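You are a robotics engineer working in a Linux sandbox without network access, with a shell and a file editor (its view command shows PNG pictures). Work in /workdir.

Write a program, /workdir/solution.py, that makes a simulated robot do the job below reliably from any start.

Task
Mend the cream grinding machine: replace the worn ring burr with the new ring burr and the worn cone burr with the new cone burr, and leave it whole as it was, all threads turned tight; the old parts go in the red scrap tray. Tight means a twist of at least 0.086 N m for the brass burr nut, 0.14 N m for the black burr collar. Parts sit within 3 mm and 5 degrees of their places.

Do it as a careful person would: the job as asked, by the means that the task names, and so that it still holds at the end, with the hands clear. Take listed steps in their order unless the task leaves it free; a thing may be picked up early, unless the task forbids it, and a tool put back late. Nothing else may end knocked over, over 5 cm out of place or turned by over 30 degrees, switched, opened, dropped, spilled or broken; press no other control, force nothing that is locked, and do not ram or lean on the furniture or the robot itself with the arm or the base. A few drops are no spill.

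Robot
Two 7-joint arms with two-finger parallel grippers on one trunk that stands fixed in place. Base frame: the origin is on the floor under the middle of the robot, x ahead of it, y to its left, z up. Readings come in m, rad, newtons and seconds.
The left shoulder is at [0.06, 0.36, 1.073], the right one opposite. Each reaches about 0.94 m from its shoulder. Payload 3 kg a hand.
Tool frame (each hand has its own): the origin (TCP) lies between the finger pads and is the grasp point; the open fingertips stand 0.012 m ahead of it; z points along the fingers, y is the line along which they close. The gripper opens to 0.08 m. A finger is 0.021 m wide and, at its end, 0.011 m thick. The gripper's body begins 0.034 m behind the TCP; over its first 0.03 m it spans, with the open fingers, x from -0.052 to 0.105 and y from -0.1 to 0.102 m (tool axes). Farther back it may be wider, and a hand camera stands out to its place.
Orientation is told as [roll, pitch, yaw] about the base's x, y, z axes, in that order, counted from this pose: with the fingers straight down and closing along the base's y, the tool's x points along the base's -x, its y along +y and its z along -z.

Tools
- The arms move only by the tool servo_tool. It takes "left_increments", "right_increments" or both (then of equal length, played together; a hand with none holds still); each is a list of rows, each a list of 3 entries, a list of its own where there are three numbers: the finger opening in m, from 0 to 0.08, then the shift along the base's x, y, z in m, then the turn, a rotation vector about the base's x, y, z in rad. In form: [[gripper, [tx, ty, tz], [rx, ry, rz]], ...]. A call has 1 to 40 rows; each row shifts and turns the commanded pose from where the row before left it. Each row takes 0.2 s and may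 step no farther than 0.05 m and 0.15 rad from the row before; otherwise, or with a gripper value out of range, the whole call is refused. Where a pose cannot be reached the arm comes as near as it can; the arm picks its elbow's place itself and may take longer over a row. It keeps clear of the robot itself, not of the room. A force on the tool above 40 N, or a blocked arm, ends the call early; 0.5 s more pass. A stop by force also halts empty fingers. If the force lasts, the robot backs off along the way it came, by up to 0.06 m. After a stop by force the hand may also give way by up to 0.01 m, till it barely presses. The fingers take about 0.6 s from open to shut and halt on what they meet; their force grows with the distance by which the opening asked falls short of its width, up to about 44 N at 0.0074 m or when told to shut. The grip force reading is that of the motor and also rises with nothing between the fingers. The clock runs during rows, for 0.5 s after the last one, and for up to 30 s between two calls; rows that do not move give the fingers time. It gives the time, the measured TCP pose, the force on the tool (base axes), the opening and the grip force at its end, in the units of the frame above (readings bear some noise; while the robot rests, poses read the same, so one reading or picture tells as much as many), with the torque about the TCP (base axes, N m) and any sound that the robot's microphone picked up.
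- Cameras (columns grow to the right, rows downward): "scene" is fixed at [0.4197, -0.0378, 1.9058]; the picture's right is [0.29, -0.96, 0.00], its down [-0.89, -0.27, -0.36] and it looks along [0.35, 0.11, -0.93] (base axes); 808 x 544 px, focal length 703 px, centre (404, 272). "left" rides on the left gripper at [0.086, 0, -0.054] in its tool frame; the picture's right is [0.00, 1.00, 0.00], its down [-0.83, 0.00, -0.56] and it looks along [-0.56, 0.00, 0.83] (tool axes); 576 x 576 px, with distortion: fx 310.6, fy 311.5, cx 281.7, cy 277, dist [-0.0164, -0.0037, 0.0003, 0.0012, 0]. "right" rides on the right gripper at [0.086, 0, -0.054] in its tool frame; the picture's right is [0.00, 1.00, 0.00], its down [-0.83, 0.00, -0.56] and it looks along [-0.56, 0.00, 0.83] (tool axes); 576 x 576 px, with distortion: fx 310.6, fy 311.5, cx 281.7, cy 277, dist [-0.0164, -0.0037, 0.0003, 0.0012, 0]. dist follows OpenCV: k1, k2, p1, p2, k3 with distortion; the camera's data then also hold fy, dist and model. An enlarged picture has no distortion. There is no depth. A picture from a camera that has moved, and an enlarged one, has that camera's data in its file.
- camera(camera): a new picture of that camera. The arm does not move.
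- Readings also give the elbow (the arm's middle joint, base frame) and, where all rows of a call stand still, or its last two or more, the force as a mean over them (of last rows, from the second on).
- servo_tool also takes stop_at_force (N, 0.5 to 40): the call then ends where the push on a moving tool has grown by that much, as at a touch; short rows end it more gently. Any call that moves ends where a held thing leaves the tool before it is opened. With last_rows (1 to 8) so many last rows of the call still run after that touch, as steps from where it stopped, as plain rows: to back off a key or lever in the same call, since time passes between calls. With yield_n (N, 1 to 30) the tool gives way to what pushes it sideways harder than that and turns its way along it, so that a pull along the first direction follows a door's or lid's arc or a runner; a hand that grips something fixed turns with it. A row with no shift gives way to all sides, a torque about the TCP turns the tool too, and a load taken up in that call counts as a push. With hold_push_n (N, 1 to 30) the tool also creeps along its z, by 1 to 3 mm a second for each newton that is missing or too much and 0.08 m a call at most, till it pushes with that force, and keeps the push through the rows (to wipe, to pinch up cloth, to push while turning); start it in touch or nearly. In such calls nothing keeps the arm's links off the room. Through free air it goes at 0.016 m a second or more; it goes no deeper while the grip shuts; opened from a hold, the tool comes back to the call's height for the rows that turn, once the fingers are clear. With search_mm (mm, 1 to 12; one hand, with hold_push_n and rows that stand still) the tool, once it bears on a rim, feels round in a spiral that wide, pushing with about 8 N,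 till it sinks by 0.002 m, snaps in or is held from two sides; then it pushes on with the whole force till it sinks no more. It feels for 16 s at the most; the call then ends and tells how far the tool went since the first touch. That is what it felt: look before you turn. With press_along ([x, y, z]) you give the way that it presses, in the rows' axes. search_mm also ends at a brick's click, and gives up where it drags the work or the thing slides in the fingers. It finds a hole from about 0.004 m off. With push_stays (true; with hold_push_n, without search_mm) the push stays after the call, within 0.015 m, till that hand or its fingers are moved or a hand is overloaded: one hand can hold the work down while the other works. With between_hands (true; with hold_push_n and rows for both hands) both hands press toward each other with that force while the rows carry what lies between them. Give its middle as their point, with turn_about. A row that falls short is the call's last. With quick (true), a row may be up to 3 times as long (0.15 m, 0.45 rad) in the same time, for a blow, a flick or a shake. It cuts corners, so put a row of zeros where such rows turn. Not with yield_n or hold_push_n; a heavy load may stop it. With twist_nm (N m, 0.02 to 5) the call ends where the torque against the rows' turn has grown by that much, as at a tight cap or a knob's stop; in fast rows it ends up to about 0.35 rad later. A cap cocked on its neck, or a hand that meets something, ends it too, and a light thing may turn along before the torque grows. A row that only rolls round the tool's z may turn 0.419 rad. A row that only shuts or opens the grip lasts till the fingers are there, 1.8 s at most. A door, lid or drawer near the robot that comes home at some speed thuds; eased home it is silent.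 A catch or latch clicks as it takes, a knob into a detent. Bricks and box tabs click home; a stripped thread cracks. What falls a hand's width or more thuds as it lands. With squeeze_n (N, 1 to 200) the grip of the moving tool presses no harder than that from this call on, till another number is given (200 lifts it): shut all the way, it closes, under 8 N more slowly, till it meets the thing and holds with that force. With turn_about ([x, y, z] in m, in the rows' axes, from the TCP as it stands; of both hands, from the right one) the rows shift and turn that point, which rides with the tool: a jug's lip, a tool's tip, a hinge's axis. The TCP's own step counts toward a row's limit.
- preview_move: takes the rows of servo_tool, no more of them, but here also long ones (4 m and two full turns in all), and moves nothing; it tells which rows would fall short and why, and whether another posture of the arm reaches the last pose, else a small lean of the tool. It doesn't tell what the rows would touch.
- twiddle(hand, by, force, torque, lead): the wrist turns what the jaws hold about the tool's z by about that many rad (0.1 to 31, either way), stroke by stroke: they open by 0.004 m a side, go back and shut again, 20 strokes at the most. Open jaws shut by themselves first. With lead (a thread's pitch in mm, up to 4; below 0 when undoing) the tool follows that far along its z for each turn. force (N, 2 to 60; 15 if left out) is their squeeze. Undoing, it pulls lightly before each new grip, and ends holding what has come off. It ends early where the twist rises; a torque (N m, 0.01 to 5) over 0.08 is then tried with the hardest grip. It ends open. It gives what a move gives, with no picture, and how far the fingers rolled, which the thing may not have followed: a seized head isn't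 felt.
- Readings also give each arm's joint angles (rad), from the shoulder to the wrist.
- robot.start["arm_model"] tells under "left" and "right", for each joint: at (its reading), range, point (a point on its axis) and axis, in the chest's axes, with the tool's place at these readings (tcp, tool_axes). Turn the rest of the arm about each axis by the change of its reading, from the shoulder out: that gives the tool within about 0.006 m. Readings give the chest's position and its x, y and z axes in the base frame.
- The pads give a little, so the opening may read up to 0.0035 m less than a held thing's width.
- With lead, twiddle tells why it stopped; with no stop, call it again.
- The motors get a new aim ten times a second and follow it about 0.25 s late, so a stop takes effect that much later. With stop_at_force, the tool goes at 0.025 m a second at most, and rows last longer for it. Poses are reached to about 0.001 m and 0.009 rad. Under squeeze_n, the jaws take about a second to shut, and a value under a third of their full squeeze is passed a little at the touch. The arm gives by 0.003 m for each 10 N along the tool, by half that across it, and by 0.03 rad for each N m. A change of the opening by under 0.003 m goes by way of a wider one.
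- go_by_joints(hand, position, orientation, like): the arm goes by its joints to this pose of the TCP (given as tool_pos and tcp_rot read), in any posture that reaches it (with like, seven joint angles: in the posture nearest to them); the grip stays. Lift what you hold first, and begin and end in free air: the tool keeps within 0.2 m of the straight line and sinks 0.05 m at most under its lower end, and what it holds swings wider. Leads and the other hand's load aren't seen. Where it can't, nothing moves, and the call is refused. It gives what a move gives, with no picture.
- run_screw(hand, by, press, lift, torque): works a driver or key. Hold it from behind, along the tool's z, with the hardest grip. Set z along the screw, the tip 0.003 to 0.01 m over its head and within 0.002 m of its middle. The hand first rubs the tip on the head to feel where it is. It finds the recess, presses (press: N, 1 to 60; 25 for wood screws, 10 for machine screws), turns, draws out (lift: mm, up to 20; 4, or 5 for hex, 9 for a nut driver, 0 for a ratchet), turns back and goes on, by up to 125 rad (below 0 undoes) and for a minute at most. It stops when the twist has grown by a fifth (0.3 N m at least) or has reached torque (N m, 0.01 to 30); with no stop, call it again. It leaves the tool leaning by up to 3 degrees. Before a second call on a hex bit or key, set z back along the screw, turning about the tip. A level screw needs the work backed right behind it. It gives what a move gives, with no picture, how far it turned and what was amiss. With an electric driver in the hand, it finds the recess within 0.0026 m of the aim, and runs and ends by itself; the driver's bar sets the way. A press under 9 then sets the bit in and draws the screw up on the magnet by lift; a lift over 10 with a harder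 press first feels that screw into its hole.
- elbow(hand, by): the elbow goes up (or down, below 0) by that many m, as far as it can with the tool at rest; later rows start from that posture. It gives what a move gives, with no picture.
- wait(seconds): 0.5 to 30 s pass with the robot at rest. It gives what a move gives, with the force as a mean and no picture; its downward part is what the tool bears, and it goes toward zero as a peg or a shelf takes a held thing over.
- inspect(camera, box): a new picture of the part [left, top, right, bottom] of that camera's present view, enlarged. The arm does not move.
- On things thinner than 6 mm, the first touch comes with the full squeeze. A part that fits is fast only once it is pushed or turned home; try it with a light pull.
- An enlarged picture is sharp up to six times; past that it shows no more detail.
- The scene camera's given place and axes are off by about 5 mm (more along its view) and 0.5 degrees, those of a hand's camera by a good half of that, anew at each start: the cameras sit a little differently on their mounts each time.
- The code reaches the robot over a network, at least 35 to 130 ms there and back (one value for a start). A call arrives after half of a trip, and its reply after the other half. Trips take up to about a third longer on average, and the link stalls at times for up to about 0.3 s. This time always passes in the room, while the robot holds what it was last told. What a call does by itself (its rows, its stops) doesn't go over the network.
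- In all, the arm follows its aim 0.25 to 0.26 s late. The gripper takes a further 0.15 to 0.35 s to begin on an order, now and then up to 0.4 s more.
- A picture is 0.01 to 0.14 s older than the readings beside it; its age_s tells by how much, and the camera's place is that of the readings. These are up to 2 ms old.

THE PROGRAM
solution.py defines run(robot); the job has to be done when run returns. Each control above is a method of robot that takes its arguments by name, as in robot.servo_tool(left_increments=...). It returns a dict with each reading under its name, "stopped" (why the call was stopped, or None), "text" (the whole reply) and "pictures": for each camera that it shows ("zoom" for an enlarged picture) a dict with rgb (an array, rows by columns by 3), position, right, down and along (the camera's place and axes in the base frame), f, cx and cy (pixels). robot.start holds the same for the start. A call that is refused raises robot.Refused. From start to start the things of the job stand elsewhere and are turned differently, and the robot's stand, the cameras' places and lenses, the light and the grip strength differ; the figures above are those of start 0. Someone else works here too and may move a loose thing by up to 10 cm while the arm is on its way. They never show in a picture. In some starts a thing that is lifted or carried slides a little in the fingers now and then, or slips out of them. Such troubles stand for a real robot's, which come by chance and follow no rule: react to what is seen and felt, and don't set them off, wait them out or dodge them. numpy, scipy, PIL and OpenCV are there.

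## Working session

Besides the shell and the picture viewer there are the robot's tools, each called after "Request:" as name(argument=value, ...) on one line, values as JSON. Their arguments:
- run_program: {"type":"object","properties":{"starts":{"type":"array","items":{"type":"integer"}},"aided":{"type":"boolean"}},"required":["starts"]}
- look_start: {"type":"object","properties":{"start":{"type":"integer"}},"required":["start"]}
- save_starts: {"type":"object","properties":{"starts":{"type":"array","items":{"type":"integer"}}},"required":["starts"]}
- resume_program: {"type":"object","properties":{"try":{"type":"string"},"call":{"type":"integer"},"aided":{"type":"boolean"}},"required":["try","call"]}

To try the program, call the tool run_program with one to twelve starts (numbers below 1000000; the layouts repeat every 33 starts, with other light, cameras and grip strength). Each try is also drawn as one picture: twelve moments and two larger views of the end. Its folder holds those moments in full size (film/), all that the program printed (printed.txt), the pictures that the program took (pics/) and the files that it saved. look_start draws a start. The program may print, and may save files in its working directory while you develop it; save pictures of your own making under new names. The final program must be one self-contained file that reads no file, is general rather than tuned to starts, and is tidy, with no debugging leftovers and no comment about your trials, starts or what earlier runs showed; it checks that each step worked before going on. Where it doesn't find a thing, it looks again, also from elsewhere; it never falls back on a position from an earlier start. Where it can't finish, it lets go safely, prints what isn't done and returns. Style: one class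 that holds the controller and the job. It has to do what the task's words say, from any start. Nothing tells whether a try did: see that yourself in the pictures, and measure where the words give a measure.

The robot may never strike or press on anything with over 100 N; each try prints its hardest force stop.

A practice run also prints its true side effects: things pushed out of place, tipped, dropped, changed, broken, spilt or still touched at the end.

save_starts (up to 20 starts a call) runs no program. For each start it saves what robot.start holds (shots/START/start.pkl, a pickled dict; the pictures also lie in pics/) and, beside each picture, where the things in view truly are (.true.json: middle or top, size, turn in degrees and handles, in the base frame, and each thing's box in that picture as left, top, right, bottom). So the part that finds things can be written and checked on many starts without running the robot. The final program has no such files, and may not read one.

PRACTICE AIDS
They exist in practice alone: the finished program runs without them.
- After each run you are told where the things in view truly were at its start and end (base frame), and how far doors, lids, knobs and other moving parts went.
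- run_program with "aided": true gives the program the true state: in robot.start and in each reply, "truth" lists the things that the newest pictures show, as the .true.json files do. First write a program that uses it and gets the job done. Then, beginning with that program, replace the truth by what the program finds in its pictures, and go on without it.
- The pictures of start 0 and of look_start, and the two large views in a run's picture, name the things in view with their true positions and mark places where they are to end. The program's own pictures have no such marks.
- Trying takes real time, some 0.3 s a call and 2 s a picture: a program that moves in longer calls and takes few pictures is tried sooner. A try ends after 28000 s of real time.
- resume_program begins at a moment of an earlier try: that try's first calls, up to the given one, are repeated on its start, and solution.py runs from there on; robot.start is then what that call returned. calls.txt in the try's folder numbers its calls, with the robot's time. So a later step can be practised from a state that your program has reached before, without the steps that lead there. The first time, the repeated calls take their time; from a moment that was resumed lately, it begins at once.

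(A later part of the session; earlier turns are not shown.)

View /workdir/v/a.png

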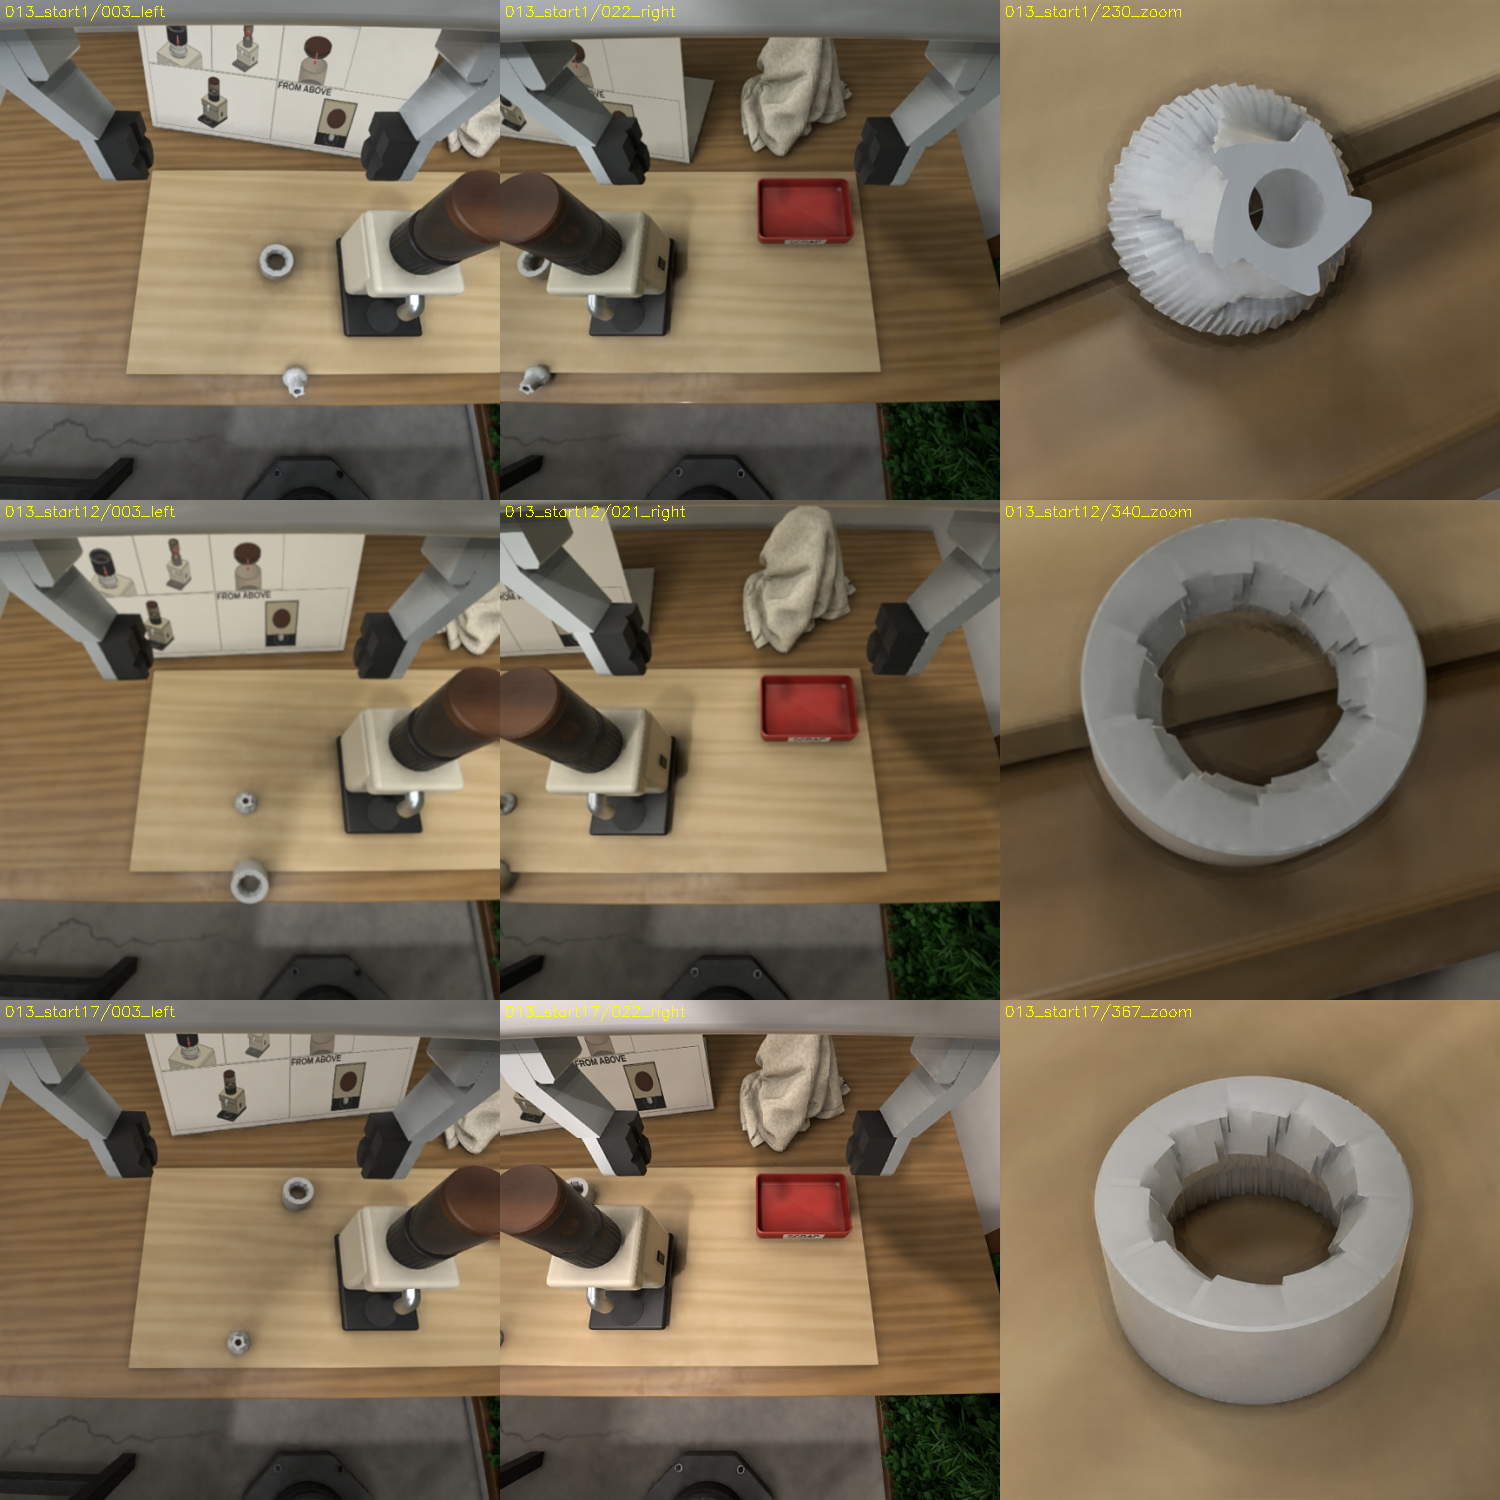

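```bash
cd /workdir && ls && wc -l src/* && cat build.sh && cat src/00_head.py src/10_motion.py
```

```text
build.sh
dbg1.py
e1.py
e2.py
e3.py
e4.py
e5.py
e6.py
e7.py
e8.py
idx.py
mont.py
pics
plan.out
plantest.py
pr.sh
runs
shots
solution.py
src
start0
v
xlib.py
   94 src/00_head.py
   93 src/10_motion.py
  191 src/20_plan.py
  136 src/30_truth.py
  240 src/40_job.py
   51 src/90_dev.py
  805 total
#!/bin/sh
cd /workdir && cat src/00_head.py src/10_motion.py src/20_plan.py src/30_truth.py src/40_job.py src/90_dev.py > solution.py && python3 -c "import solution"
"""Change the ring burr and the cone burr of the grinding machine.

A tool pose is [x, y, z, roll, pitch, yaw] in the base frame, with the yaw not wrapped.
Every part is round, so its place is the middle of its foot and the direction of its axis.
"""
import itertools

import cv2
import numpy as np
from scipy.optimize import least_squares
from scipy.spatial.transform import Rotation

HANDS = ("left", "right")
UP = np.array([0.0, 0.0, 1.0])
TOOL_DOWN = np.diag([-1.0, 1.0, -1.0])
ROW_TIME = 0.2

# The robot, in m and rad.
ARM_LENGTH, WRIST_BACK, WRIST_SIDE = 0.7194, 0.207, 0.088
YAW_RANGE = {"left": (-3.45, 1.9), "right": (-1.9, 3.45)}  # from the line shoulder - hand
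FINGER_TIP = 0.012
CAMERA_AT = np.array([0.086, 0.0, -0.054])
CAMERA_AXES = np.array([[0.0, 1.0, 0.0], [-0.828, 0.0, -0.561], [-0.561, 0.0, 0.828]])
UPRIGHT = [(0.0, 0.0)]  # choices of the tool's roll and pitch
SLIGHT = UPRIGHT + [(0.0, -0.15), (0.0, 0.15), (-0.15, 0.0), (0.15, 0.0)]
PITCHED = [(0.0, pitch / 10) for pitch in range(-5, 6)]
LEANING = [(roll / 10, pitch / 10) for roll in range(-3, 4) for pitch in range(-6, 7)]

# Parts, in m and N m. grip: height of the TCP over the foot; width: between the pads;
# seat: height of the foot over the machine's foot; clear: the same where it is just free of
# the machine; turns: length of the thread; tight: the twist asked for; twist: the one aimed at.
SHAPES = {
    "hopper": dict(radius=0.029, height=0.070, grip=0.043, width=0.058, seat=0.140, clear=0.157),
    "collar": dict(radius=0.030, height=0.038, grip=0.024, width=0.060, seat=0.114, clear=0.157,
                   pitch=0.002, turns=2.0, tight=0.14, twist=0.2),
    "ring": dict(radius=0.023, height=0.024, grip=0.0235, width=0.046, seat=0.112, clear=0.157),
    "nut": dict(radius=0.0105, height=0.016, grip=0.0148, width=0.020, seat=0.139, clear=0.150,
                pitch=0.001, turns=6.0, tight=0.086, twist=0.13),
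    "cone": dict(radius=0.016, height=0.024, grip=0.026, width=0.020, seat=0.115, clear=0.150),
}
OLD_BUILD = ("worn cone", "nut", "worn ring", "collar", "hopper")
NEW_BUILD = ("new cone", "nut", "new ring", "collar", "hopper")

# Boxes of the machine round its shaft: x from, to (the spout is at -x), half width, height.
MACHINE_BOXES = ((-0.056, 0.052, 0.056, 0.113), (-0.090, 0.053, 0.054, 0.014),
                 (-0.082, -0.05, 0.012, 0.104))
TRAY_HALF, TRAY_HEIGHT, TRAY_FLOOR = (0.05, 0.07), 0.026, 0.004


def rotation(pose):
    return Rotation.from_euler("xyz", np.asarray(pose)[..., 3:])


def tool_axes(pose):
    """Matrices whose columns are the tool's x, y and z in the base frame."""
    return rotation(pose).as_matrix() @ TOOL_DOWN


def raised(pose, height):
    pose = np.array(pose, float)
    pose[..., 2] += height
    return pose


def flat_turn(angle):
    return np.array([[np.cos(angle), -np.sin(angle)], [np.sin(angle), np.cos(angle)]])


def shape_of(name):
    return SHAPES[name.split()[-1]]


class BurrChange:
    """Drives the robot through the job."""

    def __init__(self, robot):
        self.robot = robot
        self.now = dict(robot.start)
        chest = np.array(self.now["chest position"])
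        model = self.now["arm_model"]
        self.shoulder = {h: chest + model[h]["point"][0] for h in HANDS}
        self.aim = {h: self.measured(h) for h in HANDS}
        self.opening = {h: 0.08 for h in HANDS}
        self.held = {h: None for h in HANDS}
        self.rest = {h: np.r_[self.shoulder[h] + [0.42, 0.04 * side, 0.03], 0, 0, 0]
                     for h, side in zip(HANDS, (1, -1))}
        self.machine = None
        self.machine_yaw = 0.0
        self.tray = None
        self.tray_yaw = 0.0
        self.build = list(OLD_BUILD)
        self.loose = {}
        self.scrapped = []

    # ------------------------------------------------------------------ moving

    def azimuth(self, hand, place):
        offset = np.asarray(place)[..., :2] - self.shoulder[hand][:2]
        return np.arctan2(offset[..., 1], offset[..., 0])

    def measured(self, hand):
        """The hand's pose as read, with the yaw unwrapped by the last joint."""
        pose = np.r_[self.now[hand + "_tool_pos"], self.now[hand + "_tcp_rot"]]
        last_joint = self.now[hand + "_joint angles"][6]
        rough = self.azimuth(hand, pose) + (last_joint if hand == "left" else -last_joint)
        pose[5] += 2 * np.pi * np.round((rough - pose[5]) / (2 * np.pi))
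        return pose

    def servo(self, hand, poses, **options):
        """Play one row for each pose. Returns why the arm stopped short, or None."""
        for first in range(0, len(poses), 40):
            way = np.array([self.aim[hand], *poses[first:first + 40]])
            shifts = np.diff(np.round(way[:, :3], 4), axis=0)
            turns = (rotation(way[1:]) * rotation(way[:-1]).inv()).as_rotvec()
            rows = [[self.opening[hand], np.round(s, 4).tolist(), np.round(t, 5).tolist()]
                    for s, t in zip(shifts, turns)]
            reply = self.robot.servo_tool(**{hand + "_increments": rows}, **options)
            self.now.update(reply)
            stop = reply["stopped"] or ("out of reach" if "out of reach" in reply["text"] else None)
            if not stop:
                self.aim[hand] = way[-1]
                continue
            here = self.measured(hand)
            line = way[-1] - way[0]
            if "row's line" in stop and np.any(line[:3]):
                here = way[0] + line * ((here - way[0])[:3] @ line[:3]) / (line[:3] @ line[:3])
            self.aim[hand] = here
            return stop
        return None

    def travel(self, hand, goals, speed=0.2, turn=0.14, settle=1, **options):
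        """Go straight from goal to goal, then stand still for some rows."""
        poses, at = [], self.aim[hand]
        for goal in np.atleast_2d(goals):
            change = goal - at
            rows = max(np.linalg.norm(change[:3]) / (speed * ROW_TIME),
                       np.linalg.norm(change[3:]) / turn)
            rows = int(np.ceil(rows - 1e-6))
            poses += [at + change * (k + 1) / rows for k in range(rows)]
            at = goal
        return self.servo(hand, poses + [at] * settle, **options)

    def feel(self, hand, height, force=3.0, speed=0.012):
        """Go up or down by this height. True if the hand met something on the way."""
        goal = raised(self.aim[hand], height)
        return self.travel(hand, goal, speed, settle=0, stop_at_force=force) is not None

    def home_in(self, hand, goal, tolerance=0.0005):
        """Steer the measured pose onto the goal in spite of the friction in the joints."""
        self.travel(hand, goal, speed=0.08, settle=2)
        for gain in (0.8, 0.6, 0.6, 0.5):
            error = goal - self.measured(hand)
            if np.linalg.norm(error[:2]) < tolerance and np.abs(error[2:5]).max() < 0.008 \
                    and abs(error[2]) < 0.001:
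                break
            self.travel(hand, self.aim[hand] + gain * error)

    def set_fingers(self, hand, opening, **options):
        self.opening[hand] = float(np.clip(opening, 0.0, 0.08))
        self.servo(hand, [self.aim[hand]], **options)
        return self.now[hand + "_width"]

    def grip(self, hand, name, squeeze=30):
        """Shut the fingers. True if what they hold is as wide as the part."""
        self.set_fingers(hand, 0.0, squeeze_n=squeeze)
        for _ in range(3):
            if self.now[hand + "_grasp_force"] > 0.6 * min(squeeze, 30):
                break
            self.servo(hand, [self.aim[hand]] * 2)
        return self.holds(hand, name)

    def holds(self, hand, name):
        return abs(self.now[hand + "_width"] - shape_of(name)["width"]) < 0.004

    def release(self, hand, gap=0.012):
        self.held[hand] = None
        self.set_fingers(hand, self.now[hand + "_width"] + gap)

    def force(self, hand):
        """The mean force on the resting tool."""
        self.servo(hand, [self.aim[hand]] * 3)
        return np.array(self.now[hand + "_mean force"])

    def feel_round(self, hand, width):
        """Press the held part down lightly and feel for the way in."""
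        self.servo(hand, [self.aim[hand]] * 2, hold_push_n=8, search_mm=width)
        self.aim[hand] = self.measured(hand)
```

```bash
cd /workdir && cat src/20_plan.py src/30_truth.py
```

```text
    # ------------------------------------------------------------------ room and reach

    def wrist(self, hand, poses):
        """Where the wrist is when it is turned towards the shoulder."""
        along = tool_axes(poses)[..., 2]
        flange = poses[..., :3] - WRIST_BACK * along
        inward = self.shoulder[hand] - flange
        inward -= along * np.sum(inward * along, -1, keepdims=True)
        return flange + WRIST_SIDE * inward / np.linalg.norm(inward, axis=-1, keepdims=True)

    def reach(self, hand, poses):
        """How much arm length is to spare in each pose."""
        return ARM_LENGTH - np.linalg.norm(self.wrist(hand, poses) - self.shoulder[hand], axis=-1)

    @staticmethod
    def hand_points(opening):
        """Points on the fingers and on the rest of the hand, in the tool frame."""
        def shell(xs, ys, zs):
            grid = np.array(list(itertools.product(xs, ys, zs)))
            rim = np.isin(grid[:, 0], (xs[0], xs[-1])) | np.isin(grid[:, 1], (ys[0], ys[-1]))
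            return grid[rim | (grid[:, 2] == zs[-1])]
        fingers = [(x, side * (opening / 2 + thick * part), z)
                   for z, thick in ((FINGER_TIP, 0.011), (-0.008, 0.017), (-0.022, 0.027))
                   for x in (-0.0105, 0.0, 0.0105) for side in (-1, 1) for part in (0, 1)]
        across = np.linspace(-0.102, 0.102, 11)
        body = [shell(np.linspace(-0.052, 0.04, 5), across, [-0.06, -0.034]),
                shell([-0.056, 0.0, 0.056], across[::2], [-0.15, -0.12, -0.09]),
                shell([0.06, 0.083, 0.106], [-0.025, 0.0, 0.025], [-0.1, -0.07, -0.034])]
        return np.array(fingers), np.vstack(body)

    def obstacles(self, without=()):
        """Upright rounded boxes: middle, half sizes, yaw, rounding and top."""
        x, y, z = self.machine
        turn = flat_turn(self.machine_yaw)
        found = [((x, y) + turn @ ((a + b) / 2, 0), ((b - a) / 2, half), self.machine_yaw, 0, z + top)
                 for a, b, half, top in MACHINE_BOXES]
        found += [((x, y), (0, 0), 0, 0.028, z + 0.122), ((x, y), (0, 0), 0, 0.004, z + 0.149)]
        for name in self.build:
            if name not in without:
                shape = shape_of(name)
                found.append(((x, y), (0, 0), 0, shape["radius"], z + shape["seat"] + shape["height"]))
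        for name, (foot, axis) in self.loose.items():
            if name not in without:
                shape = shape_of(name)
                for end in (foot, foot + axis * shape["height"]):
                    top = end[2] + shape["radius"] * np.hypot(*axis[:2])
                    found.append((end[:2], (0, 0), 0, shape["radius"], top))
        if self.tray is not None:
            for k, side in itertools.product((0, 1), (-1, 1)):
                half, offset = np.array(TRAY_HALF), np.zeros(2)
                offset[k], half[k] = side * (half[k] - 0.003), 0.003
                found.append((self.tray[:2] + flat_turn(self.tray_yaw) @ offset, half,
                              self.tray_yaw, 0, self.tray[2] + TRAY_HEIGHT))
        found.append(((x + 0.72, y), (0.5, 2.0), 0, 0, z + 0.26))  # what stands behind the board
        return found

    @staticmethod
    def distance(points, obstacles):
        """Signed distance from each point to the nearest obstacle."""
        nearest = np.full(points.shape[:-1], np.inf)
        for middle, half, yaw, rounding, top in obstacles:
            outside = np.abs((points[..., :2] - middle) @ flat_turn(yaw)) - half
            flat = np.hypot(*np.moveaxis(np.maximum(outside, 0), -1, 0)) - rounding \
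                + np.minimum(outside.max(-1), 0)
            above = points[..., 2] - top
            nearest = np.minimum(nearest, np.hypot(np.maximum(flat, 0), np.maximum(above, 0))
                                 + np.minimum(np.maximum(flat, above), 0))
        return nearest

    def room(self, hand, poses, opening, target=None, load=None):
        """The least gap between the arm (with its load) and the things round it, for each pose.

        The fingers may touch the target."""
        poses = np.atleast_2d(poses)
        axes = np.swapaxes(tool_axes(poses), 1, 2)
        fingers, body = (poses[:, None, :3] + points @ axes for points in self.hand_points(opening))
        others = self.obstacles(without=(target, load))
        gaps = [self.distance(fingers, others).min(1), self.distance(body, others).min(1),
                body[..., 2].min(1) - self.machine[2]]
        wrist = self.wrist(hand, poses)[:, None]
        elbow = self.shoulder[hand] + (wrist - self.shoulder[hand]) * 0.4 + 0.04 * UP
        forearm = wrist + (elbow - wrist) * np.linspace(0, 0.6, 5)[:, None]
        gaps.append(self.distance(forearm, others).min(1) - 0.075)
        if load:
            shape = shape_of(load)
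            angles = np.linspace(0, 2 * np.pi, 12, endpoint=False)
            rim = np.c_[np.cos(angles), np.sin(angles), 0 * angles] * shape["radius"]
            rim = np.vstack([rim, [0, 0, 0]]) - shape["grip"] * UP
            gaps.append(self.distance(poses[:, None, :3] + rim, others).min(1))
        return np.min(gaps, 0)

    def turns_of(self, hand, place, count=23):
        return self.azimuth(hand, place) + np.linspace(*YAW_RANGE[hand], count)

    def best_pose(self, hand, place, opening, tilts=UPRIGHT, target=None, load=None):
        """The handiest way to have the TCP at this place: (merit, pose), or None."""
        poses = np.array([[*place, *tilt, yaw] for tilt in tilts for yaw in self.turns_of(hand, place)])
        poses[:, 2] += np.abs(np.sin(poses[:, 3:5])) @ (opening / 2, 0.007)
        spare = np.minimum(self.reach(hand, poses), self.reach(hand, raised(poses, 0.06)))
        poses, spare = poses[spare > 0.004], spare[spare > 0.004]
        if not len(poses):
            return None
        room = self.room(hand, poses, opening, target, load)
        merit = np.minimum(room, 0.018) + 0.3 * np.minimum(spare, 0.015) \
            - np.abs(poses[:, 3:5]) @ (0.05, 0.03) - 0.004 * poses[:, 3:5].any(1) \
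            - 0.0006 * np.abs(poses[:, 5] - self.azimuth(hand, place))
        merit[room < 0.003] = -np.inf
        best = np.argmax(merit)
        return (merit[best], poses[best]) if np.isfinite(merit[best]) else None

    def pick_pose(self, hand, name):
        """How the hand can best get at a loose part: (merit, pose), or None."""
        shape = shape_of(name)
        place = self.loose[name][0] + shape["grip"] * UP
        for tilts in (UPRIGHT, PITCHED, LEANING):
            option = self.best_pose(hand, place, shape["width"] + 0.02, tilts, target=name)
            if option and option[0] > (0.009 if tilts is UPRIGHT else 0.0):
                break
        return option

    def serves_machine(self, hand):
        """How much arm length the hand has to spare when it works straight over the shaft."""
        poses = np.array([[*(self.machine + height * UP), 0, 0, 0] for height in (0.13, 0.225)])
        return self.reach(hand, poses).min() - 0.004

    def within_reach(self, hand, pose):
        """The pose, drawn towards the shoulder as far as needed."""
        pose = np.array(pose)
        inward = self.shoulder[hand][:2] - pose[:2]
        while self.reach(hand, pose) < 0.003:
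            pose[:2] += 0.002 * inward / np.linalg.norm(inward)
        return pose

    def go(self, hand, goal, target=None):
        """Rise as high as needed, cross over and sink to the goal. False if that was cut short."""
        other = HANDS[hand == "left"]
        if np.linalg.norm(self.aim[other][:3] - self.rest[other][:3]) > 0.02 \
                and goal is not self.rest[hand]:
            self.go(other, self.rest[other])
        start, load = self.aim[hand], self.held[hand]
        share = np.linspace(0, 1, 25)[:, None]
        opening = max(self.opening[hand], self.now[hand + "_width"])
        for level in np.arange(min(start[2], goal[2]), self.machine[2] + 0.36, 0.01):
            ends = np.array([start, goal])
            ends[:, 2] = np.maximum(ends[:, 2], level)
            ends = np.array([self.within_reach(hand, end) for end in ends])
            way = ends[0] + share * (ends[1] - ends[0])
            room = self.room(hand, way, opening, target, load)
            at_ends = self.room(hand, np.array([start, goal]), opening, target, load)
            progress = share[:, 0] * np.linalg.norm((ends[1] - ends[0]) * [1, 1, 0, 0.1, 0.1, 0.1])
            needed = np.minimum(at_ends[0] + 0.3 * progress, at_ends[1] + 0.3 * progress[::-1])
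            if np.all(room >= np.minimum(needed - 0.001, 0.018)):
                break
        stop = self.travel(hand, [*ends, goal], speed=0.15 if load else 0.22, settle=2)
        return stop is None and (load is None or self.holds(hand, load))

    def free_spot(self, hand, name, takers, pitch=0.0):
        """The pose in which to set a part down so that one of the takers can fetch it upright."""
        shape = shape_of(name)
        opening = shape["width"] + 0.02
        spots = self.bare_board(shape["radius"] + 0.012)
        gap = self.distance(raised(spots, 0.005), self.obstacles(without=(name,))[:-1])
        merit = np.minimum(gap - shape["radius"], 0.075) \
            - 0.1 * np.linalg.norm(spots - self.machine, axis=1)
        for other, (foot, _) in self.loose.items():
            if other == name or (other in self.scrapped and name != "hopper"):
                continue
            wanted = 0.17 if "hopper" in (name, other) else 0.1
            merit -= 0.5 * np.maximum(wanted - np.linalg.norm(spots - foot, axis=1), 0)
            options = [o for o in (self.pick_pose(h, other) for h in HANDS) if o]
            if options and other not in self.scrapped:
                pose = max(options, key=lambda option: option[0])[1]
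                points = pose[:3] + np.vstack(self.hand_points(0.08)) @ tool_axes(pose).T
                points = points[points[:, 2] < self.machine[2] + shape["height"] + 0.01]
                gap = np.linalg.norm(spots[:, None, :2] - points[:, :2], axis=2).min(1, initial=1)
                merit[gap < shape["radius"] + 0.015] -= 0.1
        tcp = np.c_[raised(spots, shape["grip"]), np.zeros((len(spots), 3))]
        if "right" not in takers:  # keep room to hand the worn parts over
            merit -= np.maximum(self.reach("right", tcp) + 0.02, 0)
        merit[np.max([self.reach(h, tcp) for h in takers], 0) < 0.012] = -np.inf
        merit[self.reach(hand, tcp) < (0.012 if pitch == 0 else -0.03)] = -np.inf
        options = []
        for k in np.argsort(-merit)[:200]:
            if len(options) == 12 or not np.isfinite(merit[k]):
                break
            here = self.best_pose(hand, tcp[k, :3], opening, [(0.0, pitch)], target=name)
            later = [self.best_pose(h, tcp[k, :3], opening, target=name) for h in takers]
            if here and any(later):
                options.append((merit[k] + 2 * here[0] + 2 * max(o[0] for o in later if o), here[1]))
        return max(options, key=lambda option: option[0])[1] if options else None

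    # ------------------------------------------------------------------ seeing (aided stand-in)
    TRUE = {"hopper": "bean hopper", "collar": "black burr collar", "nut": "brass burr nut", "worn ring": "worn ring burr",
            "worn cone": "worn cone burr", "new ring": "new ring burr", "new cone": "new cone burr"}

    def true_foot(self, name):
        t = self.truth.get(self.TRUE[name])
        return None if t is None else np.r_[t["centre"][:2], t["foot_top_z"][0]]

    def eye(self, hand, pose):
        axes = tool_axes(pose)
        return pose[:3] + axes @ CAMERA_AT, CAMERA_AXES @ axes.T

    def close_up(self, hand, middle, radius, tag=""):
        at, axes = self.eye(hand, self.measured(hand))
        v = axes @ (middle - at)
        u, w, k = 281.7 + 310.6 * v[0] / v[2], 277 + 310.6 * v[1] / v[2], max(310.6 * radius / v[2], 48)
        k = min(k, 280)
        u, w = np.clip([u, w], k, 576 - k)
        self.tag = tag
        return self.robot.inspect(camera=hand, box=[int(u - k), int(w - k), int(u + k), int(w + k)])["pictures"]["zoom"]

    def wide(self, hand, tag=""):
        self.tag = tag
        return self.robot.camera(camera=hand)["pictures"][hand]

    def view_pose(self, hand, point, distance, pitch, yaw, aside=0.0):
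        pose = np.array([0, 0, 0, 0, pitch, yaw], float)
        at, axes = self.eye(hand, pose)
        pose[:3] = point - at - distance * (np.cos(aside) * axes[2] + np.sin(aside) * axes[0])
        return pose

    def calibration_views(self, hand, point, count=6):
        """Poses from which a look at the point tells most about the camera's mount."""
        poses = np.array([self.view_pose(hand, point, *view) for view in itertools.product(
            (0.17, 0.25), (-0.3, 0.0, 0.4), self.azimuth(hand, point) + np.linspace(-1.8, 1.8, 7), (-0.3, 0.0, 0.3))])
        poses = poses[self.reach(hand, poses) > 0.01]
        poses = poses[self.room(hand, poses, 0.08) > 0.025]
        gains = []
        for pose in poses:
            at, axes = self.eye(hand, pose)
            seen = axes @ (point - at)
            slope = np.hstack([axes, np.eye(3), np.cross(np.eye(3), seen) * 2.0])
            weight = np.diag([1.0, 1.0, 0.15]) / seen[2]
            gains.append((weight @ slope).T @ (weight @ slope))
        known, chosen = np.eye(9) * 0.02, []
        for _ in range(count):
            k = int(np.argmin([np.trace(np.linalg.inv(known + gain)) for gain in gains]))
            known = known + gains[k]
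            chosen.append(poses[k])
            gains[k] = 0 * gains[k]
        return sorted(chosen, key=lambda pose: pose[5])

    def survey(self):
        self.machine = self.true_foot("collar") - 0.114 * UP
        self.tray = np.array(self.truth["scrap"]["top"]) - TRAY_FLOOR * UP
        for hand, side in zip(HANDS, (1, -1)):
            pose = self.view_pose(hand, self.machine + [0.02, 0.17 * side, 0], 0.4, 0.3, 0.0)
            self.go(hand, self.within_reach(hand, pose))
            self.wide(hand, "survey")
            for pose in self.calibration_views(hand, self.machine + 0.18 * UP):
                self.go(hand, pose)
                self.close_up(hand, self.machine + 0.17 * UP, 0.065, "calib")
        for name in ("new ring", "new cone"):
            self.loose[name] = (self.true_foot(name), UP)

    def bare_board(self, margin):
        xs = np.arange(-0.135 + margin + 0.01, 0.175 - margin, 0.015)
        ys = np.arange(-0.34 + margin, 0.34 - margin, 0.015)
        spots = self.machine + np.array([(x, y, 0) for x in xs for y in ys])
        return spots[np.any(np.abs(spots - self.tray)[:, :2] > np.array(TRAY_HALF) + margin, axis=1)]

    def look_at_machine(self, hand):
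        name = self.build[-1] if self.build else None
        top = shape_of(name)["seat"] + shape_of(name)["height"] if name else 0.148
        pose = np.r_[self.machine + (max(top, 0.15) + 0.04) * UP, 0, 0, self.azimuth(hand, self.machine)]
        self.set_fingers(hand, 0.08)
        self.go(hand, self.within_reach(hand, pose))
        self.close_up(hand, self.machine + (0.165 if name == "hopper" else 0.132) * UP, 0.065 if name == "hopper" else 0.045, "machine " + str(name))
        return self.machine + shape_of(name)["seat"] * UP if name else None

    def look_at(self, hand, name):
        shape = shape_of(name)
        foot, axis = self.loose[name]
        self.truth.pop(self.TRUE[name], None)
        self.close_up(hand, foot + axis * shape["height"] / 2, np.hypot(shape["radius"], shape["height"] / 2) + 0.012, "loose " + name)
        if self.true_foot(name) is None:
            return False
        self.loose[name] = (self.true_foot(name), UP)
        if np.linalg.norm(self.loose[name][0] - foot) > 0.005:
            print("MOVED", name, foot, self.loose[name][0], self.truth[self.TRUE[name]])
        if self.truth[self.TRUE[name]]["tilt"] > 20:
            raise RuntimeError("toppled " + name)
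        return True

    def look_in_hand(self, hand, name):
        shape = shape_of(name)
        self.close_up(hand, self.measured(hand)[:3] - (shape["grip"] - shape["height"] / 2) * UP, np.hypot(shape["radius"], shape["height"] / 2) + 0.012, "held " + name)
        self.close_up(hand, self.machine + 0.13 * UP, 0.045, "under " + name)

    def find(self, hand, name):
        if name in self.build:
            self.look_at_machine(hand)
            return
        if name not in self.loose or not self.look_at(hand, name):
            self.truth.pop(self.TRUE[name], None)
            self.set_fingers(hand, 0.08)
            for h, side in zip(HANDS, (1, -1)):
                pose = self.view_pose(h, self.machine + [0.02, 0.12 * side, 0], 0.4, 0.3, 0.0)
                self.go(h, self.within_reach(h, pose))
                self.wide(h, "search " + name)
                if self.true_foot(name) is not None:
                    break
            else:
                raise RuntimeError("lost " + name)
            print("FOUND", self.truth[self.TRUE[name]])
            foot = self.true_foot(name)
            if np.linalg.norm(foot - self.machine - shape_of(name)["seat"] * UP) < 0.008:
                self.build.append(name)
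                return
            self.loose[name] = (foot, UP)
        if np.all(np.abs(self.loose[name][0] - self.tray)[:2] < TRAY_HALF):
            self.scrapped.append(name)


    def probe(self, hand, name):
        shape = shape_of(name)
        start = self.aim[hand][5] - 0.5
        self.regrip(hand, name, start, 200)
        for twist in (1.15 * shape["tight"], 1.45 * shape["tight"]):
            self.close_up(hand, self.machine + 0.14 * UP, 0.04, "probe " + name)
            stop = self.roll(hand, 0.4, shape["pitch"], rate=0.03, twist_nm=twist)
            print("PROBE", name, round(twist, 3), "held" if stop else "gave", round(self.aim[hand][5] - start, 3))
            self.regrip(hand, name, start, 200)
            self.close_up(hand, self.machine + 0.14 * UP, 0.04, "probe " + name)
            self.tighten(hand, name)
        self.close_up(hand, self.machine + 0.14 * UP, 0.04, "probe " + name)
```

```bash
cd /workdir && cat src/40_job.py src/90_dev.py idx.py mont.py
```

```text
    # ------------------------------------------------------------------ threads

    def roll(self, hand, angle, pitch, rate=0.35, **options):
        """Turn about the shaft (anticlockwise above 0) and follow the thread."""
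        goal = self.aim[hand] + [0, 0, pitch * angle / (2 * np.pi), 0, 0, angle]
        return self.travel(hand, goal, turn=rate, **options)

    def regrip(self, hand, name, yaw, squeeze=30):
        """Let go of a threaded part, turn the hand back and grip again."""
        self.release(hand)
        self.roll(hand, yaw - self.aim[hand][5], 0.0, rate=0.41)
        return self.grip(hand, name, squeeze)

    def comes_free(self, hand):
        """Pull lightly. True if the part follows; otherwise the hand is back where it was."""
        before = self.aim[hand]
        if not self.feel(hand, 0.006, force=5.0, speed=0.008) and self.force(hand)[2] > -4.0:
            return True
        self.travel(hand, before, speed=0.02)
        return False

    def unscrew(self, hand, name):
        """Undo the gripped part. True once it is off its thread and still held."""
        shape = shape_of(name)
        low, high = self.turns_of(hand, self.machine, 2)
        self.roll(hand, 0.7, shape["pitch"], rate=0.1, settle=0)
        for _ in range(int(2 * shape["turns"]) + 3):
            self.roll(hand, high - self.aim[hand][5], shape["pitch"])
            if not self.holds(hand, name):
                return False
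            if self.comes_free(hand):
                return True
            if not self.regrip(hand, name, low):
                return False
        return False

    def screw_down(self, hand, name):
        """Run the gripped part, which rests on its thread, down and tighten it."""
        shape = shape_of(name)
        low, high = self.turns_of(hand, self.machine, 2)
        self.travel(hand, raised(self.aim[hand], -0.001), speed=0.005)
        for stroke in range(int(2 * shape["turns"]) + 3):
            stop = self.roll(hand, low - self.aim[hand][5], shape["pitch"], rate=0.3,
                             twist_nm=0.5 * shape["twist"])
            if stroke == 0 and self.comes_free(hand):
                return False
            if not self.regrip(hand, name, high, 200 if stop else 30):
                return False
            if stop and self.tighten(hand, name):
                return True
        return False

    def tighten(self, hand, name):
        """Turn on slowly till the twist is there. True if it was felt on two fresh grips."""
        shape = shape_of(name)
        start = self.aim[hand][5]
        for twist in (shape["twist"], 0.5 * (shape["twist"] + shape["tight"])):
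            for _ in range(2):
                stop = self.roll(hand, -0.8, shape["pitch"], rate=0.03, twist_nm=twist)
                self.regrip(hand, name, start, 200)
                if "torque" not in (stop or ""):
                    break
            else:
                print(f"the {name} holds against a twist of {twist:.3f} N m")
                return True
        return False

    # ------------------------------------------------------------------ handling the parts

    def lift_off(self, hand, name):
        """Take the topmost part off the machine. True if it hangs in the hand above it."""
        shape = shape_of(name)
        yaw = self.turns_of(hand, self.machine, 2)[0] if "pitch" in shape \
            else self.azimuth(hand, self.machine)
        foot = self.look_at_machine(hand)
        pose = np.r_[foot + shape["grip"] * UP, 0, 0, yaw]
        self.set_fingers(hand, shape["width"] + 0.02)
        above = shape["height"] - shape["grip"] + FINGER_TIP + 0.01
        self.go(hand, raised(pose, max(above, 0.035)))
        self.home_in(hand, raised(pose, above), 0.001)
        if self.feel(hand, 0.002 - above, force=5.0, speed=0.025):
            self.feel(hand, above)
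            return False
        self.home_in(hand, pose)
        gripped = self.grip(hand, name, 200 if "pitch" in shape else 30)
        if gripped and "pitch" in shape:
            gripped = self.unscrew(hand, name)
        top = self.machine[2] + shape["clear"] + shape["grip"] + 0.012
        if not gripped or self.feel(hand, top - self.aim[hand][2], force=12.0, speed=0.025):
            self.release(hand)
            self.feel(hand, top - self.aim[hand][2], force=12.0, speed=0.025)
            return False
        self.held[hand] = name
        self.build.remove(name)
        return self.holds(hand, name)

    def pick(self, hand, name):
        """Pick a loose part up. True if it hangs in the hand."""
        shape = shape_of(name)
        self.set_fingers(hand, max(shape["width"] + 0.02, 0.05))
        for _ in range(3):
            option = self.pick_pose(hand, name)
            if option is None:
                return False
            self.go(hand, raised(option[1], 0.06))
            before = self.loose[name][0]
            if not self.look_at(hand, name):
                return False
            if np.linalg.norm(self.loose[name][0] - before) < 0.008:
                break
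        else:
            return False
        pose = option[1] + np.r_[self.loose[name][0] - before, 0, 0, 0]
        above = shape["height"] - shape["grip"] + FINGER_TIP + 0.012
        self.opening[hand] = min(shape["width"] + 0.02, 0.08)
        self.home_in(hand, raised(pose, above), 0.001)
        blocked = self.feel(hand, 0.002 - above, force=4.0, speed=0.025)
        if not blocked:
            self.home_in(hand, pose, 0.0008)
        if blocked or not self.grip(hand, name):
            self.release(hand)
            self.travel(hand, raised(pose, 0.06), speed=0.1)
            return False
        self.held[hand] = name
        del self.loose[name]
        self.travel(hand, raised(self.aim[hand], 0.03), speed=0.06)
        return self.holds(hand, name)

    def set_down(self, hand, name, pose):
        """Lower the held part at this pose till it stands, and let go."""
        shape = shape_of(name)
        if not self.go(hand, raised(pose, 0.03)):
            return False
        touched = self.feel(hand, -0.05, speed=0.015)
        if not self.holds(hand, name):
            return False
        here = self.measured(hand)
        self.release(hand)
        self.loose[name] = (np.r_[here[:2], pose[2] - shape["grip"]], UP)
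        self.travel(hand, raised(self.aim[hand], 0.06), speed=0.1, settle=2)
        return touched

    def tray_pose(self, hand, name):
        """The pose in which to set a worn part into the tray, or None if out of reach."""
        shape = shape_of(name)
        options = []
        for x, y in itertools.product((-0.016, -0.008, 0.0), np.linspace(-0.04, 0.04, 9)):
            foot = self.tray + np.r_[flat_turn(self.tray_yaw) @ (x, y), TRAY_FLOOR]
            option = self.best_pose(hand, foot + shape["grip"] * UP, shape["width"] + 0.012,
                                    SLIGHT, load=name)
            if option:
                options.append((option[0] + (0.0 if self.scrapped else 0.5 * abs(y)), option[1]))
        return max(options, key=lambda option: option[0])[1] if options else None

    def fit(self, hand, name):
        """Put the held part on the machine. True if it went home (and is tight)."""
        shape = shape_of(name)
        threaded = "pitch" in shape
        yaw = self.azimuth(hand, self.machine)
        pose = np.r_[self.machine + (shape["clear"] + shape["grip"]) * UP, 0, 0, yaw]
        if not self.go(hand, raised(pose, 0.018)):
            return False
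        self.look_in_hand(hand, name)
        if threaded:
            pose[5] = self.turns_of(hand, self.machine, 2)[1]
            self.roll(hand, pose[5] - self.aim[hand][5], 0.0, rate=0.25)
        start = shape["seat"] + (shape["pitch"] * shape["turns"] if threaded else 0.0)
        angle = np.random.uniform(0, 7)
        pose[:2] += 0.0012 * np.array([np.cos(angle), np.sin(angle)])
        self.home_in(hand, raised(pose, 0.002), 0.0004)
        home = self.machine[2] + start + shape["grip"]
        for attempt in range(4):
            self.feel(hand, home - 0.007 - self.aim[hand][2], force=5.0)
            if not self.holds(hand, name):
                return False
            short = self.measured(hand)[2] - home
            print(f"{name}: stopped {1000 * short:.1f} mm short")
            if short < 0.002 or attempt == 3:
                break
            self.feel_round(hand, 3)
        if short > 0.003 or (threaded and not self.screw_down(hand, name)):
            self.feel(hand, pose[2] + 0.015 - self.aim[hand][2], force=15.0, speed=0.025)
            return False
        if threaded:
            self.probe(hand, name)
        self.release(hand)
        self.build.append(name)
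        self.travel(hand, raised(self.aim[hand], 0.055), speed=0.08)
        return True

    def fitters(self):
        return [hand for hand in HANDS if self.serves_machine(hand) > 0]

    def bring(self, name, goal):
        """Get a part to the "bench", the "tray" or the "machine", whatever happens on the way."""
        for _ in range(10):
            where = "machine" if name in self.build else "tray" if name in self.scrapped else "bench"
            if where == goal:
                return
            takers = ["right"] if goal == "tray" else self.fitters()
            if where == "machine":
                hand = self.fitters()[-1]
                got = self.lift_off(hand, name)
            else:
                options = {h: self.pick_pose(h, name) for h in HANDS}
                options = {h: o[0] + 0.01 * (h in takers and o[1][4] == 0) for h, o in options.items() if o}
                if not options:
                    raise RuntimeError(f"neither hand can get at the {name}")
                hand = max(options, key=options.get)
                got = self.pick(hand, name)
            if got:
                pitch = round(self.aim[hand][4], 1)
                pose = self.tray_pose(hand, name) if goal == "tray" and hand in takers else None
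                if goal == "machine" and hand in takers and pitch == 0:
                    self.fit(hand, name)
                if self.held[hand] and self.holds(hand, name):
                    pose = self.free_spot(hand, name, takers, pitch) if pose is None else pose
                    if pose is None:
                        raise RuntimeError(f"there is no room to set the {name} down")
                    self.set_down(hand, name, pose)
            if self.held[hand] and not self.holds(hand, name):
                print(f"the {name} slipped out of the {hand} hand")
                self.held[hand] = None
            self.find(hand, name)
        raise RuntimeError(f"the {name} did not get to the {goal}")

    def run(self):
        try:
            self.survey()
            for name in reversed(OLD_BUILD):
                self.bring(name, "tray" if name.startswith("worn") else "bench")
            for name in NEW_BUILD:
                self.bring(name, "machine")
            print("done")
        except RuntimeError as trouble:
            print("not finished:", trouble)
        for hand in HANDS:
            self.go(hand, self.rest[hand])


import json, sys, traceback


class Spy:
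    """Development only: logs every call and keeps the truth."""
    def __init__(self, robot):
        self.r, self.start, self.Refused, self.job, self.n, self.pics = robot, robot.start, robot.Refused, None, 0, 0
        self.truth = {t["name"]: t for t in robot.start.get("truth") or []}
        self.index = []

    def __getattr__(self, method):
        def call(**k):
            r = getattr(self.r, method)(**k)
            self.n += 1
            job = self.job
            for t in r.get("truth") or []:
                if r.get("pictures"):
                    self.truth[t["name"]] = t
            names = [f.name for f in traceback.extract_stack()[:-1] if f.name not in ("run", "<module>", "servo", "travel")]
            where = ">".join(names[names.index("bring") + 1:] if "bring" in names else names[-3:])
            if r.get("pictures"):
                for cam, p in r["pictures"].items():
                    h = k.get("camera")
                    tag = getattr(job, "tag", where)
                    meta = {a: (b.tolist() if hasattr(b, "tolist") else b) for a, b in p.items() if a != "rgb"}
                    rec = dict(k=self.pics, call=self.n, tag=tag, where=where, hand=h, kind=cam, meta=meta, truth=r.get("truth"),
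                               pose=job.measured(h).tolist() if h != "scene" else None, width=job.now.get(str(h) + "_width"),
                               build=list(job.build), held=dict(job.held))
                    self.index.append(rec)
                    with open("index.jsonl", "a") as f:
                        f.write(json.dumps(rec) + "\n")
                    self.pics += 1
                    short = [(t["name"], t["centre"], t.get("foot_top_z", [0])[0], t.get("tilt"), t.get("yaw")) for t in r.get("truth") or [] if "centre" in t and any(w in t["name"] and "service" not in t["name"] for w in tag.split()[-1:])]
                    print(f"  #{self.n} PIC {self.pics - 1} {h} {tag} {short}")
            elif method == "servo_tool":
                h = "left" if "left_increments" in k else "right"
                rows = k[h + "_increments"]
                goal = job.aim[h][:3] + np.sum([x[1] for x in rows], 0)
                opts = {a: b for a, b in k.items() if "increments" not in a}
                extra = [l for l in r["text"].split("\n") if not l.startswith(("time", "left_", "right_", "chest", "left joints", "right joints", "stops so far"))]
                err = np.round((np.array(r[h + "_tool_pos"]) - goal) * 1000, 1).tolist()
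                print(f"  #{self.n} {r['time']} {where} {h[0]} n{len(rows)} p{r[h + '_tool_pos']} e{err} r{r[h + '_tcp_rot']} F{r.get(h + '_mean force') or r[h + '_ft_force']} T{r[h + '_torque'][2]} w{r[h + '_width']} g{r[h + '_grasp_force']} {opts or ''} {' | '.join(e[:260] for e in extra)}")
            return r
        return call


def run(robot):
    spy = Spy(robot)
    job = BurrChange(spy)
    spy.job, job.truth = job, spy.truth
    job.run()
import json, glob, os, numpy as np, cv2
def load(run):
    recs=[json.loads(l) for l in open(f'{run}/index.jsonl')]
    files=sorted(f for f in glob.glob(f'{run}/pics/*.png') if not os.path.basename(f).startswith('000_'))
    files.sort(key=lambda f:int(os.path.basename(f).split('_')[0]))
    assert len(files)>=len(recs)-1,(run,len(files),len(recs))
    for r,f in zip(recs,files): r['file']=f
    return [r for r in recs if 'file' in r]
if __name__=='__main__':
    import sys
    for r in load(sys.argv[1]): print(r['k'],r['call'],r['hand'],r['tag'],r['file'].split('/')[-1])
import sys, cv2, numpy as np
def mont(files, out, cols=3, size=576, rot=False, label=True):
    ims=[]
    for f in files:
        im=cv2.imread(f)
        if rot: im=im[::-1,::-1].copy()
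        s=size/max(im.shape[:2]); im=cv2.resize(im,None,fx=s,fy=s,interpolation=cv2.INTER_AREA if s<1 else cv2.INTER_CUBIC)
        c=np.zeros((size,size,3),np.uint8); c[:im.shape[0],:im.shape[1]]=im[:size,:size]
        if label: cv2.putText(c,'/'.join(f.split('/')[-3::2])[:-4],(4,16),0,0.5,(0,255,255),1)
        ims.append(c)
    while len(ims)%cols: ims.append(np.zeros_like(ims[0]))
    cv2.imwrite(out,np.vstack([np.hstack(ims[i:i+cols]) for i in range(0,len(ims),cols)]))
if __name__=='__main__':
    out,cols,size,rot=sys.argv[1],int(sys.argv[2]),int(sys.argv[3]),int(sys.argv[4])
    mont(sys.argv[5:],out,cols,size,rot)
```

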